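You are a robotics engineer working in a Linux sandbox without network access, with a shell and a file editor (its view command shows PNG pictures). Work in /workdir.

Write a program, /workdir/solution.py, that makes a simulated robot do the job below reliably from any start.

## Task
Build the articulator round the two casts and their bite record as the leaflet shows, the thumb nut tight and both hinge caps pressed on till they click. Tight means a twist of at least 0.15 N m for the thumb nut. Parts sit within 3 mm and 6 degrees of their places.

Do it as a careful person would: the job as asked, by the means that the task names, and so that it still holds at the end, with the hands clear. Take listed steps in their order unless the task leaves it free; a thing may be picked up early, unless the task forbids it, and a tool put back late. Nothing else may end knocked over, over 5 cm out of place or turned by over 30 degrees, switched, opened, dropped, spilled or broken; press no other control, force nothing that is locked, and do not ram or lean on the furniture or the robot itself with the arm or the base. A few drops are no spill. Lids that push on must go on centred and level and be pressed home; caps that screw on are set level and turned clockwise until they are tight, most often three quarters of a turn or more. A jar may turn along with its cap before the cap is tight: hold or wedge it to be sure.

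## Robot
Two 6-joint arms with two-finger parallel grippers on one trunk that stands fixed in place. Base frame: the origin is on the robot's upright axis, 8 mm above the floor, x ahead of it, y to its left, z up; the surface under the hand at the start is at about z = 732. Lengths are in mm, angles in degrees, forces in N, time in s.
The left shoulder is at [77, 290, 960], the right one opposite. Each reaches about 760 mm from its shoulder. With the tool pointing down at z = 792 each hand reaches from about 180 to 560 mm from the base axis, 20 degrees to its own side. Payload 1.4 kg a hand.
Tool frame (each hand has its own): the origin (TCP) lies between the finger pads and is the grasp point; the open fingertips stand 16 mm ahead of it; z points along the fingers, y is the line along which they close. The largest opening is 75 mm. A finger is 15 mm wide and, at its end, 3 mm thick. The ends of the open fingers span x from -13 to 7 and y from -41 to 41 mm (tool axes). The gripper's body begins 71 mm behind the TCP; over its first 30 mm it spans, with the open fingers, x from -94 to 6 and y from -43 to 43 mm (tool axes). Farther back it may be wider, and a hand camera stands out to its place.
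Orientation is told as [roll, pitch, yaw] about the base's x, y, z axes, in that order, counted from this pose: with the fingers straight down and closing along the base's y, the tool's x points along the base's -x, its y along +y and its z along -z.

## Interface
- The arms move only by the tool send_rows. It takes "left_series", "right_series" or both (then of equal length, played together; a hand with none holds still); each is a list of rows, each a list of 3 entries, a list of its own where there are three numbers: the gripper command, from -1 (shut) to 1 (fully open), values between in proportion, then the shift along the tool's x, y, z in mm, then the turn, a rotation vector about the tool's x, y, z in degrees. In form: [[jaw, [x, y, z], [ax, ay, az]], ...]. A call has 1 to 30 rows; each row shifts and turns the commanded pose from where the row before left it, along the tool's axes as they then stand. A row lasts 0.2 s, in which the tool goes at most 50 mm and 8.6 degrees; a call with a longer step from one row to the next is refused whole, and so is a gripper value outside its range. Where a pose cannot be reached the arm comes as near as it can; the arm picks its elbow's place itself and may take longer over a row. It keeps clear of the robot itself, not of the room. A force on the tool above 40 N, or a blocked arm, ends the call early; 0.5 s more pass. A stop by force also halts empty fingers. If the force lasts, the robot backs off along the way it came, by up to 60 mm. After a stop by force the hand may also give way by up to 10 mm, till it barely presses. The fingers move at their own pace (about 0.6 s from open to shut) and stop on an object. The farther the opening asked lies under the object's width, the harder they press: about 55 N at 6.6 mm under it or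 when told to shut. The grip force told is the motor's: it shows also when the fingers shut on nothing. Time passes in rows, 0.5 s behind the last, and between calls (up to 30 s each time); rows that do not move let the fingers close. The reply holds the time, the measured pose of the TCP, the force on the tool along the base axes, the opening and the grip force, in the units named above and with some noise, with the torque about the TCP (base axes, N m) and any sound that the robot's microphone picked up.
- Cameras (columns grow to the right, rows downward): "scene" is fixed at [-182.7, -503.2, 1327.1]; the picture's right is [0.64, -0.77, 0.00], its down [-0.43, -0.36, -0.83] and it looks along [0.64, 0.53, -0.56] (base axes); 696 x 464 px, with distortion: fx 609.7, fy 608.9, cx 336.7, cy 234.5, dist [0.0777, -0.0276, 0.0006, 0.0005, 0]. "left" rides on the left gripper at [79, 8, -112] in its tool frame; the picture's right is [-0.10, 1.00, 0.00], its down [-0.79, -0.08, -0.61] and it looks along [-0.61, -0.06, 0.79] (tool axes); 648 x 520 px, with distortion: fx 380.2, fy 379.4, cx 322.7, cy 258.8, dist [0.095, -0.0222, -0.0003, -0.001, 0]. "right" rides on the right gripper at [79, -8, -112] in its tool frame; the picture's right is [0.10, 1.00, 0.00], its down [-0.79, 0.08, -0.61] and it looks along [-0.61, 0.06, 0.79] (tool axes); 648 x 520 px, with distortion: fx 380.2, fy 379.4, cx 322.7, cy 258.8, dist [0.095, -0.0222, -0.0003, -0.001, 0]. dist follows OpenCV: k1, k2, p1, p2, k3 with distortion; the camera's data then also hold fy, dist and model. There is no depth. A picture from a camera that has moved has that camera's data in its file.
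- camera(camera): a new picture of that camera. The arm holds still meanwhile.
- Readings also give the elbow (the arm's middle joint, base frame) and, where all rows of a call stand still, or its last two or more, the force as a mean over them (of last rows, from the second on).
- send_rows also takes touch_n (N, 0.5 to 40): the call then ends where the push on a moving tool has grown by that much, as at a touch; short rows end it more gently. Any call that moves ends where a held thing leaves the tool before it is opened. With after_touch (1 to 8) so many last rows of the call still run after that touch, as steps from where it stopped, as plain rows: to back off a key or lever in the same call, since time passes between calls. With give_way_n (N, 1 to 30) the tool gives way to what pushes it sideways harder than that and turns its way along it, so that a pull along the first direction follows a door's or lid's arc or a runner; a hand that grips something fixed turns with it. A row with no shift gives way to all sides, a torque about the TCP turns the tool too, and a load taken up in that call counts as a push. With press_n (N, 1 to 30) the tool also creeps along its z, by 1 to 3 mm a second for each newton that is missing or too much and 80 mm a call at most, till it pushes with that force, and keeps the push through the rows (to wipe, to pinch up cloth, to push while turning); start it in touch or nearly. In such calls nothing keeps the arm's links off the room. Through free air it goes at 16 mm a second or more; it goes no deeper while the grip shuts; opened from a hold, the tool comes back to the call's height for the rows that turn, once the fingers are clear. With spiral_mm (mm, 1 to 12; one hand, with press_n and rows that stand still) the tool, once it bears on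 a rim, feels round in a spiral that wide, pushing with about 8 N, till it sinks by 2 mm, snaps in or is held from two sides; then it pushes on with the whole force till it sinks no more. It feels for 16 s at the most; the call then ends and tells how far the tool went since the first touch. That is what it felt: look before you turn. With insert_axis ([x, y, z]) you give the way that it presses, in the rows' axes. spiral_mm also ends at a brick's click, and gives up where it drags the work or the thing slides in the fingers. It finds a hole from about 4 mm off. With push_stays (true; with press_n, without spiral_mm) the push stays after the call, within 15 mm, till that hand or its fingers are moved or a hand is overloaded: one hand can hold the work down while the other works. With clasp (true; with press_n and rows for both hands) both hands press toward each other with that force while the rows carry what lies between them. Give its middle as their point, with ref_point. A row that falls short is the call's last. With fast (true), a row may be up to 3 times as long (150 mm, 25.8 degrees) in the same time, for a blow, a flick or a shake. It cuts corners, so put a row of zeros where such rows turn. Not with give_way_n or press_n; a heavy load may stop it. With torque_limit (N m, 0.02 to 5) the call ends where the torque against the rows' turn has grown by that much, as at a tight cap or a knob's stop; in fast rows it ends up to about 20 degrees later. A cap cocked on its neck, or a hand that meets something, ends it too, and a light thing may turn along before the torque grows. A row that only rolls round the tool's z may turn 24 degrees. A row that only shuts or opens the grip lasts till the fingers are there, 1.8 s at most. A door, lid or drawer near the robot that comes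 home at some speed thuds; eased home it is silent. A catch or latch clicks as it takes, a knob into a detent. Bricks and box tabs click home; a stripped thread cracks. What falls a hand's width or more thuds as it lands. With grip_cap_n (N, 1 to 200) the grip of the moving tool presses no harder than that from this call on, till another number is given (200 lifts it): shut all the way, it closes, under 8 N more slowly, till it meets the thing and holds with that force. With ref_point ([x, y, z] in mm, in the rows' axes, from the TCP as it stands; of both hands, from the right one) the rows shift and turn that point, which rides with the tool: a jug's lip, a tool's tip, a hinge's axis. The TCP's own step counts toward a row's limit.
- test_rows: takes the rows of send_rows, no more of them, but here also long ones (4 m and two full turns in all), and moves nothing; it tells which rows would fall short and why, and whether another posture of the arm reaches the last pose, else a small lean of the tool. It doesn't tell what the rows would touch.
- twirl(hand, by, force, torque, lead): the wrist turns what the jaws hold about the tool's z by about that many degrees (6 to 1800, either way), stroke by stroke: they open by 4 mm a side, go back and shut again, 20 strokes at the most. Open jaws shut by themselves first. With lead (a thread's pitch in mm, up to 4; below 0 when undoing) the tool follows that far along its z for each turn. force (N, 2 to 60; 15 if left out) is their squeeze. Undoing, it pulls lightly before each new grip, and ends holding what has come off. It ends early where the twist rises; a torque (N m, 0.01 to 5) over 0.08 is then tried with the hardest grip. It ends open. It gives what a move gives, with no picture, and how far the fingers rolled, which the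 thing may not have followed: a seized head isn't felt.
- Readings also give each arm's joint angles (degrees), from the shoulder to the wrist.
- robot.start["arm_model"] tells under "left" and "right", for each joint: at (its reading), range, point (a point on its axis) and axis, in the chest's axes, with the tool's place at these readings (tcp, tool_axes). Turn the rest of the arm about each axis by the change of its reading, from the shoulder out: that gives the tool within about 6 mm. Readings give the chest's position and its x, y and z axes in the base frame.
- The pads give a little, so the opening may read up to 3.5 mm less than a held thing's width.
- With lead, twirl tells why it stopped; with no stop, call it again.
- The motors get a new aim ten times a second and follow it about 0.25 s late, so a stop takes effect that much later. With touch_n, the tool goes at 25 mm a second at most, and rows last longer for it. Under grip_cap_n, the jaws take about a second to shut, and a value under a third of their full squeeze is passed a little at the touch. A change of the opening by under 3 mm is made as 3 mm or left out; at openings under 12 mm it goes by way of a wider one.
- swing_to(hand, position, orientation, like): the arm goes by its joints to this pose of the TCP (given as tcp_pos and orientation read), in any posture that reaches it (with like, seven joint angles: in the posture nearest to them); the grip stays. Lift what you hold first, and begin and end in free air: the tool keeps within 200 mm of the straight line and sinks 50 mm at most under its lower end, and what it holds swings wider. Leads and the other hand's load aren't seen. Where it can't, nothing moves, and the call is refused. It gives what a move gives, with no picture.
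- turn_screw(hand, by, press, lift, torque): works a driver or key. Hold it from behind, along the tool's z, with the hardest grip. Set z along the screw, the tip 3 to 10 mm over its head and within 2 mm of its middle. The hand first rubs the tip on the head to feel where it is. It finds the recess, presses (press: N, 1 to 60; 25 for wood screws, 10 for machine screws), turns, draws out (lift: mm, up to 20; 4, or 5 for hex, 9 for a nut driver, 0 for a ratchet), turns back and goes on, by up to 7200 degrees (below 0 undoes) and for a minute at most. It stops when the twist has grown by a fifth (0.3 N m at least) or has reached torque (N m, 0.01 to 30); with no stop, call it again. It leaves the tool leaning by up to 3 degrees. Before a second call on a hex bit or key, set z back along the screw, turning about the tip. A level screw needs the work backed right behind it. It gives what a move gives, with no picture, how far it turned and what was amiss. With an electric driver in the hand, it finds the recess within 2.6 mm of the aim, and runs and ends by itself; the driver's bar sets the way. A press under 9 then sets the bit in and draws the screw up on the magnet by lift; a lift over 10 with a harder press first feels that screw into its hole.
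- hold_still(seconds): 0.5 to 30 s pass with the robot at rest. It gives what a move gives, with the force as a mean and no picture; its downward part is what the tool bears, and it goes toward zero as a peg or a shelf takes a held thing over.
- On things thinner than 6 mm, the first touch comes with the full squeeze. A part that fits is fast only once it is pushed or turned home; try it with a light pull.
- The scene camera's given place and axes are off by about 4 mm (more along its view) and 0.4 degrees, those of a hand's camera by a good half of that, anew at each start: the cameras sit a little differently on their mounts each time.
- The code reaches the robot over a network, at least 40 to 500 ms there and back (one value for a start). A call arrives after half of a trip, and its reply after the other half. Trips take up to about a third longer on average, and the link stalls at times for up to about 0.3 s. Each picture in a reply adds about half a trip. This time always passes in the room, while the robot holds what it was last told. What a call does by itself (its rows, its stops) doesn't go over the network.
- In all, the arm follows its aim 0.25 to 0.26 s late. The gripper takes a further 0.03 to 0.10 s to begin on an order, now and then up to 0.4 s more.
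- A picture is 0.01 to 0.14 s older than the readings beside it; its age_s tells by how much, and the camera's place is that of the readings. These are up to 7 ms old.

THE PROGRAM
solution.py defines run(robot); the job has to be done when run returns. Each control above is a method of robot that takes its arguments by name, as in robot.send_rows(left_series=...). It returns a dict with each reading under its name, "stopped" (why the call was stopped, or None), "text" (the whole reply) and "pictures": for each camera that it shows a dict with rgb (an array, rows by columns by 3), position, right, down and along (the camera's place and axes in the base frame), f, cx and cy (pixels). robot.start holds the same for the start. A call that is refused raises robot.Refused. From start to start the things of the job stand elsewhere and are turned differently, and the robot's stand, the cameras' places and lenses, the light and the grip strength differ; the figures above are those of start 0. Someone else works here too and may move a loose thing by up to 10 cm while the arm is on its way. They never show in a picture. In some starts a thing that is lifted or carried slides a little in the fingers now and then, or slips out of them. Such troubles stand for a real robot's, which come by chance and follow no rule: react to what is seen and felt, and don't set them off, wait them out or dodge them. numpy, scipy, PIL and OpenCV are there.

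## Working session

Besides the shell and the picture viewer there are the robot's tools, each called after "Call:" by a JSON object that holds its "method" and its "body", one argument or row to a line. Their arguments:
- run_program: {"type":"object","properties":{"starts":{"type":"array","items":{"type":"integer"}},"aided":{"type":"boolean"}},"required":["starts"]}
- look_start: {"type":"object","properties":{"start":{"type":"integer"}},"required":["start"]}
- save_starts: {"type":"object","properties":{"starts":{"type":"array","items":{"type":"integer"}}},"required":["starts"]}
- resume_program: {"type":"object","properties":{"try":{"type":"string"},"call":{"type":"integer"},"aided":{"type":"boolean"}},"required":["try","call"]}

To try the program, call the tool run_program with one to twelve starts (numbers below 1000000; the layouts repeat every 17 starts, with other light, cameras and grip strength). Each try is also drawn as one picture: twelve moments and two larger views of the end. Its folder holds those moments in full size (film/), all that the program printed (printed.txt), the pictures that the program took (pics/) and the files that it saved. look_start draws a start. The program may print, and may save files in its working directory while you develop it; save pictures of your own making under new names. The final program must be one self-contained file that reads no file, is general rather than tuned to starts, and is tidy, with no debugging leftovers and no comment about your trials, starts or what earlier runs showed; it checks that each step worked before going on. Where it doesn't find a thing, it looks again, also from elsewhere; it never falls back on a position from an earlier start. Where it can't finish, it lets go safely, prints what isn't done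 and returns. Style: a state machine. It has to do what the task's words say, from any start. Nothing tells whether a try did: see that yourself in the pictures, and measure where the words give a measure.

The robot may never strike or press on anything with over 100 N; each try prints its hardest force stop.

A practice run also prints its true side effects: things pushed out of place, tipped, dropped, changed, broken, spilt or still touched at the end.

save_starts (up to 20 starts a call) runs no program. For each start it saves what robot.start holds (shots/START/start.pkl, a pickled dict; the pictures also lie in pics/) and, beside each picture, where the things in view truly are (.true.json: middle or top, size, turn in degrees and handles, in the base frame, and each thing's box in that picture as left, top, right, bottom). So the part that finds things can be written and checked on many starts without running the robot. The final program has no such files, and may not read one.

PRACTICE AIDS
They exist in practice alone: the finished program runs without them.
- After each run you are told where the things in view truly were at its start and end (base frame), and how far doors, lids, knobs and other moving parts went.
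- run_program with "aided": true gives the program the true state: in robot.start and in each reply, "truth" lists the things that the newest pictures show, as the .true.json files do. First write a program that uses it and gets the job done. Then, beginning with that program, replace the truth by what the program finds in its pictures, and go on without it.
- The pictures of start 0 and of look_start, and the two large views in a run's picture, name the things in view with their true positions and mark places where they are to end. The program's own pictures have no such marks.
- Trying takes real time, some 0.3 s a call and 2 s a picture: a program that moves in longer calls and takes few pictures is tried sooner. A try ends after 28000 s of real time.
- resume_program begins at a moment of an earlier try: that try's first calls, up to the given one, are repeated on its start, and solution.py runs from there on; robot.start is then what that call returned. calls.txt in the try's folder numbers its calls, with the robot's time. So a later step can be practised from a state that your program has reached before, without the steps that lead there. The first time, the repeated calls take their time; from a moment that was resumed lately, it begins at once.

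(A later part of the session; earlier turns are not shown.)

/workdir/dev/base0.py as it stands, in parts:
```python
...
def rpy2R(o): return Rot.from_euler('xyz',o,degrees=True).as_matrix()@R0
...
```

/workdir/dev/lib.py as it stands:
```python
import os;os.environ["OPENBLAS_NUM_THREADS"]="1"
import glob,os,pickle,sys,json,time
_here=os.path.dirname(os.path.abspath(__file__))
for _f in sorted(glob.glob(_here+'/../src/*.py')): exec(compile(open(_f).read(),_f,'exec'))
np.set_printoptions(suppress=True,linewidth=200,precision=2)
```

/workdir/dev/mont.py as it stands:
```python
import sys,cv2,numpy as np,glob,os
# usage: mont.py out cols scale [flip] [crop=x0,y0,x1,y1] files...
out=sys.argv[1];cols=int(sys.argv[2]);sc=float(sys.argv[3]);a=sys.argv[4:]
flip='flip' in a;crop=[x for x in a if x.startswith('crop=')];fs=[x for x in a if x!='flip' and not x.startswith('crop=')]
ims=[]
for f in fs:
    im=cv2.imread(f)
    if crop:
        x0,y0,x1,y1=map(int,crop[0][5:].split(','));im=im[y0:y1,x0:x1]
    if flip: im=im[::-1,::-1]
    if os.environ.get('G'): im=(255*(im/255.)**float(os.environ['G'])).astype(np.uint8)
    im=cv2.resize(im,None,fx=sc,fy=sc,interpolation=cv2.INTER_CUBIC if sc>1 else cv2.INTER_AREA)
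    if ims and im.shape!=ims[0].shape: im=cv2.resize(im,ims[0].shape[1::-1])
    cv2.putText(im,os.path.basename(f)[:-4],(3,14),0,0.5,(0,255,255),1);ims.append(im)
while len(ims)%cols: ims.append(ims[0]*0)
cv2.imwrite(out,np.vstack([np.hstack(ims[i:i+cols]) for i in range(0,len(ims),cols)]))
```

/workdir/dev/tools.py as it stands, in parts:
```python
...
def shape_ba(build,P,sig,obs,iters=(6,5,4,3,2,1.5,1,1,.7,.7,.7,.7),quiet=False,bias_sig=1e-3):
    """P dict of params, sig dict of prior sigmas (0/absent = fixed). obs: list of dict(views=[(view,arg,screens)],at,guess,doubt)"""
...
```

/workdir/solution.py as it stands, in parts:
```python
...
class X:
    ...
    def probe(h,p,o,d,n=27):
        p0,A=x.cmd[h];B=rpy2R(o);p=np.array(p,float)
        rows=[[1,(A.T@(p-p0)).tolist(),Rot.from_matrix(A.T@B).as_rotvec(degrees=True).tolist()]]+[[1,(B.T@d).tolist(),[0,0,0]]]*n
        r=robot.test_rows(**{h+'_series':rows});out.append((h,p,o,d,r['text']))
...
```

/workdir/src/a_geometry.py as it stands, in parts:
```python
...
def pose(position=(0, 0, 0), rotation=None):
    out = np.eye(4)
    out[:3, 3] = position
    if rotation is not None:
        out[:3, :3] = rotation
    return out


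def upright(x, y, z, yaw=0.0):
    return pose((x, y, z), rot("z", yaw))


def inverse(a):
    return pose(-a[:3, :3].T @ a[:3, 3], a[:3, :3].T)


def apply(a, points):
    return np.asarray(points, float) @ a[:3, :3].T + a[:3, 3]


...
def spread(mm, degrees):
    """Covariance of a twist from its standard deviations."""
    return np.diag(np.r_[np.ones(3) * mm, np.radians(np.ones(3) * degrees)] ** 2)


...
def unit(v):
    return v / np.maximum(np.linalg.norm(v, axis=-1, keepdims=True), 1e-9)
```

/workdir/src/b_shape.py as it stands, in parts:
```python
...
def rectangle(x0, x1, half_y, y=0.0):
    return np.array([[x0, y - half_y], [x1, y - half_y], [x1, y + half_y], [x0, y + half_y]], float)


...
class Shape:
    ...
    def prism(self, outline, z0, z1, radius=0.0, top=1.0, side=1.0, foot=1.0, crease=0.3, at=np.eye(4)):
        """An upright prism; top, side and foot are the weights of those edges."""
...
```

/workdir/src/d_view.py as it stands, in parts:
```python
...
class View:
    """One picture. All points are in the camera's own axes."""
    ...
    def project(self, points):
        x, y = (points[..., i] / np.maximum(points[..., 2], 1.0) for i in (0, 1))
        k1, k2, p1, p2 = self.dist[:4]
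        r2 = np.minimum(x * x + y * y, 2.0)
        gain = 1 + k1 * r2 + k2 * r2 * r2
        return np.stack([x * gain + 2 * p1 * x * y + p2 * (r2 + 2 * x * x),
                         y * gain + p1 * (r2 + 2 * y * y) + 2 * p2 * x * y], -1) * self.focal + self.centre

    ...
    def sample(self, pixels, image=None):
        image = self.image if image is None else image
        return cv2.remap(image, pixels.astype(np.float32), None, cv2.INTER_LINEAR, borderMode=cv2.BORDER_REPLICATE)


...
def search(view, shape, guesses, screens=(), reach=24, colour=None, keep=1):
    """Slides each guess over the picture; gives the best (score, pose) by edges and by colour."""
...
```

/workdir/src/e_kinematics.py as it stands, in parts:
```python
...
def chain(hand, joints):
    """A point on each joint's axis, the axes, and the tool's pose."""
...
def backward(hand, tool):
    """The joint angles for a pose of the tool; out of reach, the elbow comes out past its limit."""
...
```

```bash
cd /workdir/dev; python3 - <<'E'
from tools import *
import re
O=pickle.load(open('../runs/011_start0/probe.pkl','rb'))
for h,p,o,d,t in O:
    m=re.search(r"\(row (\d+): ([^;]*); short by ([\d.]+)",t)
    if not m: continue
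    n=int(m[1]);why=m[2]
    if 'meet' not in why: continue
    T=pose(p+d*(n-1)-unit(d)*float(m[3]),base0.rpy2R(o));q=backward(h,T);P=chain(h,q)[0]
    print(why[-9:],n,T[:3,3].round(),o,'cam',apply(T,[79,8,-112]).round(),'wrist',P[4].round(),q.round()[:4])
E
```

```text
ot's body 28 [171.   0. 755.] [0, 0, 0] cam [ 92.   8. 867.] wrist [215.  -0. 921.] [ 63.  34. 117.  29.]
ot's body 17 [242.   0. 755.] [0, 0, -100] cam [264.  76. 867.] wrist [234. -43. 921.] [ 63.  41. 103.  36.]
ot's body 11 [289.   0. 755.] [0, -25, -30] cam [190.  66. 823.] wrist [263.  15. 924.] [ 55.  31. 122.   3.]
ot's body 28 [171.   0. 800.] [0, 0, 0] cam [ 92.   8. 912.] wrist [215.  -0. 966.] [ 63.  27. 115.  38.]
ot's body 17 [242.   0. 800.] [0, 0, -100] cam [264.  76. 912.] wrist [234. -43. 966.] [ 63.  35. 101.  44.]
ot's body 13 [271.   0. 800.] [0, -25, -30] cam [172.  66. 868.] wrist [245.  15. 969.] [ 57.  23. 122.  12.]
ot's body 28 [171.   0. 860.] [0, 0, 0] cam [ 92.   8. 972.] wrist [ 215.   -0. 1026.] [ 63.  20. 109.  51.]
ot's body 22 [208.   0. 860.] [0, 0, -100] cam [230.  76. 972.] wrist [ 200.  -43. 1026.] [ 68.  26. 100.  54.]
ot's body 25 [190.   0. 860.] [0, -25, -30] cam [ 91.  66. 928.] wrist [ 164.   15. 1029.] [ 70.   8. 125.  28.]
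ot's body 28 [171. 130. 755.] [0, 0, 0] cam [ 92. 138. 867.] wrist [215. 130. 921.] [ 48.  18. 145.  17.]
ot's body 17 [242. 130. 755.] [0, 0, -100] cam [264. 206. 867.] wrist [234.  87. 921.] [ 51.  24. 134.  22.]
ot's body 26 [183. 130. 755.] [0, 25, -30] cam [166. 149. 890.] wrist [278.  75. 887.] [ 46.  41. 116.  47.]
ot's body 11 [289. 130. 755.] [0, -25, -30] cam [190. 196. 823.] wrist [263. 145. 924.] [ 37.  18. 147.  -9.]
ot's body 28 [170. 130. 800.] [0, 0, 0] cam [ 91. 138. 912.] wrist [214. 130. 966.] [ 48.   7. 142.  30.]
ot's body 17 [242. 130. 800.] [0, 0, -100] cam [264. 206. 912.] wrist [234.  87. 966.] [ 51.  16. 131.  33.]
ot's body 24 [193. 130. 800.] [0, 25, -30] cam [176. 149. 935.] wrist [288.  75. 932.] [ 45.  35. 113.  56.]
ot's body 13 [271. 130. 800.] [0, -25, -30] cam [172. 196. 868.] wrist [245. 145. 969.] [ 40.   4. 147.   4.]
ot's body 28 [171. 130. 860.] [0, 0, 0] cam [ 92. 138. 972.] wrist [ 215.  130. 1026.] [ 48.  -2. 135.  47.]
ot's body 22 [209. 130. 860.] [0, 0, -100] cam [231. 206. 972.] wrist [ 201.   87. 1026.] [ 56.   3. 130.  47.]
ot's body 24 [196. 130. 860.] [0, 25, -30] cam [179. 149. 995.] wrist [291.  75. 992.] [ 44.  27. 109.  68.]
ot's body 25 [190. 130. 860.] [0, -25, -30] cam [ 91. 196. 928.] wrist [ 164.  145. 1029.] [ 56. -20. 150.  27.]
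ot's body 23 [205. 300. 755.] [0, 0, 0] cam [126. 308. 867.] wrist [249. 300. 921.] [ -0.  11. 155.  14.]
ot's body 17 [242. 300. 755.] [0, 0, -100] cam [264. 376. 867.] wrist [234. 257. 921.] [ 14.  10. 157.  13.]
ot's body 26 [183. 300. 755.] [0, 25, -30] cam [166. 319. 890.] wrist [278. 245. 887.] [ 14.  31. 140.  34.]
ot's body 11 [289. 300. 755.] [0, -25, -30] cam [190. 366. 823.] wrist [263. 315. 924.] [ -4.  10. 158.  -9.]
ot's body 21 [217. 300. 800.] [0, 0, 0] cam [138. 308. 912.] wrist [261. 300. 966.] [ -0.   2. 149.  30.]
ot's body 17 [242. 300. 800.] [0, 0, -100] cam [264. 376. 912.] wrist [234. 257. 966.] [ 14.  -3. 153.  30.]
ot's body 24 [194. 300. 800.] [0, 25, -30] cam [177. 319. 935.] wrist [289. 245. 932.] [ 14.  22. 136.  46.]
ot's body 13 [271. 300. 800.] [0, -25, -30] cam [172. 366. 868.] wrist [245. 315. 969.] [ -5.  -7. 158.   9.]
ot's body 20 [227. 300. 860.] [0, 0, 0] cam [148. 308. 972.] wrist [ 271.  300. 1026.] [ -0.  -6. 139.  47.]
ot's body 22 [209. 300. 860.] [0, 0, -100] cam [231. 376. 972.] wrist [ 201.  257. 1026.] [ 17. -23. 151.  52.]
ot's body 24 [196. 300. 860.] [0, 25, -30] cam [179. 319. 995.] wrist [291. 245. 992.] [ 13.  11. 131.  61.]
ot's body 25 [190. 300. 860.] [0, -25, -30] cam [ 91. 366. 928.] wrist [ 164.  315. 1029.] [ -8. -46. 160.  46.]
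ot's body 26 [180. 300. 930.] [0, 0, 0] cam [ 101.  308. 1042.] wrist [ 224.  300. 1096.] [ -0. -24. 135.  69.]
ot's body 26 [185. 300. 930.] [0, 0, -100] cam [ 207.  376. 1042.] wrist [ 177.  257. 1096.] [ 20. -34. 140.  74.]
ot's body 28 [165. 300. 930.] [0, -25, -30] cam [ 66. 366. 998.] wrist [ 139.  315. 1099.] [-11. -53. 145.  69.]
ot's body 28 [171. 480. 755.] [0, 0, 0] cam [ 92. 488. 867.] wrist [215. 480. 921.] [-49.  19. 143.  18.]
ot's body 26 [183. 480. 755.] [0, 25, -30] cam [166. 499. 890.] wrist [278. 425. 887.] [-30.  31. 136.  26.]
ot's body 22 [208. 480. 755.] [0, -25, -30] cam [109. 546. 823.] wrist [182. 495. 924.] [-58.  17. 145.  17.]
ot's body 28 [171. 480. 800.] [0, 0, 0] cam [ 92. 488. 912.] wrist [215. 480. 966.] [-49.   9. 140.  31.]
ot's body 26 [185. 480. 800.] [0, 25, -30] cam [168. 499. 935.] wrist [280. 425. 932.] [-30.  22. 135.  37.]
ot's body 22 [207. 480. 800.] [0, -25, -30] cam [108. 546. 868.] wrist [181. 495. 969.] [-58.   7. 142.  30.]
ot's body 28 [169. 480. 860.] [0, 25, -30] cam [152. 499. 995.] wrist [264. 425. 992.] [-31.   8. 134.  50.]
```

```bash
cd /workdir; python3 dev/mont.py /tmp/m.png 3 0.85 shots/{1,3,6,10,12,16}/pics/000_scene.png
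```

```text
(no output)
```

View /tmp/m.png

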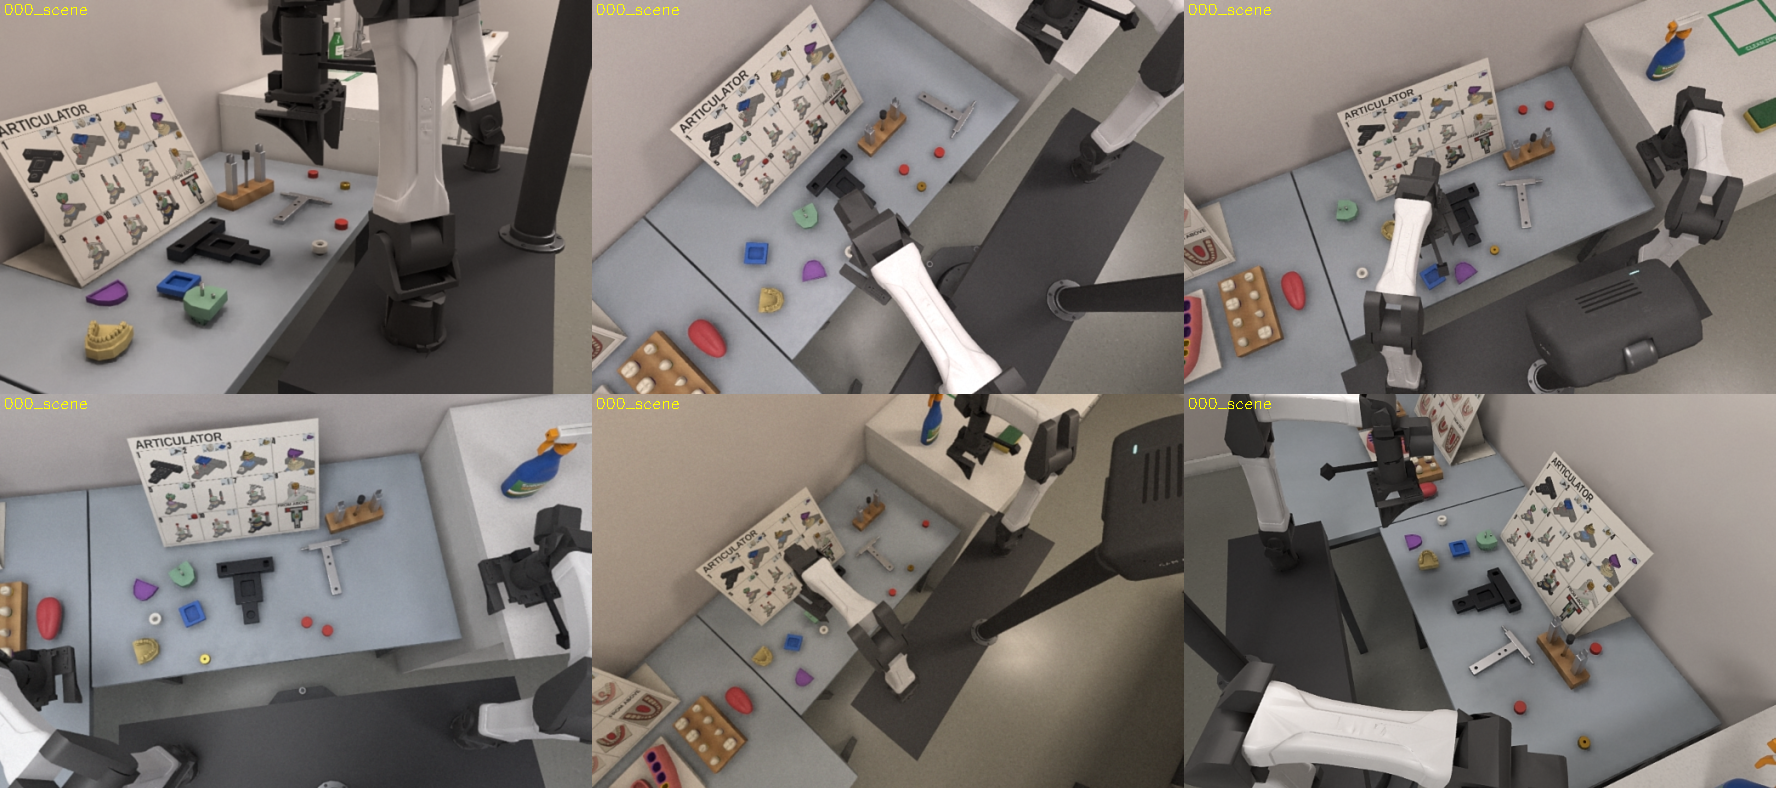

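```bash
cd /workdir/dev; cat > fit_leaf.py <<'E'
from tools import *
def leaf(P,_=None):
    s=Shape(8);at=pose((P['x'],0,P['z']),rot('y',-P['a']))
    s.prism(rectangle(0,297,210),-P['t'],0,at=at,crease=0)
    return s
obs=[];ims=[]
P=dict(x=-96.01,z=2.01,a=62.01,t=3.01)
for n in range(17):
    st=pickle.load(open(f'../shots/{n}/start.pkl','rb'));v=View(st['pictures']['scene'])
    for t in json.load(open(f'../shots/{n}/pics/000_scene.true.json'))['things']:
        if t['name']=='articulator leaflet':
            g=inverse(v.told)@upright(*t['centre'][:2],t['foot_top_z'][0],t['yaw']+90);f=search(v,leaf(P),[g],(),12)
            obs.append(dict(views=[(v,None,())],at=f[0][1],guess=g,doubt=spread(8,.5)))
P=shape_ba(leaf,P,dict(x=.5,z=.5,a=2,t=1),obs)
acc=[]
for o in obs:
    v=o['views'][0][0];u,y=np.meshgrid(np.arange(300,-4,-.5),np.arange(214,-214,-.5),indexing='ij')
    acc.append(v.sample(v.project(apply(o['at']@pose((P['x'],0,P['z']),rot('y',-P['a'])),np.stack([u,y,0*u],-1)))))
im=np.median(acc,0);g=im.mean(2);d=cv2.GaussianBlur(g,(0,0),6)-g
from scipy.signal import find_peaks
print('rows',u[find_peaks(np.median(d,1),height=1.5)[0],0],'cols',y[0,find_peaks(np.median(d,0),height=1.5)[0]])
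cv2.imwrite('/tmp/m.png',im[...,::-1])
E
python3 fit_leaf.py
```

```text
x=-95.96(0.49), z=2.17(0.49), a=59.76(0.20), t=3.71(0.87) bias 0.00(0.00) | med miss 0.08 inl 0.95 n 9
rows [266.5 180.   93.    7.5] cols [ 201.5  101.5    0.5 -101.5 -201. ][ WARN:0@1.662] global loadsave.cpp:1063 imwrite_ Unsupported depth image for selected encoder is fallbacked to CV_8U.
```

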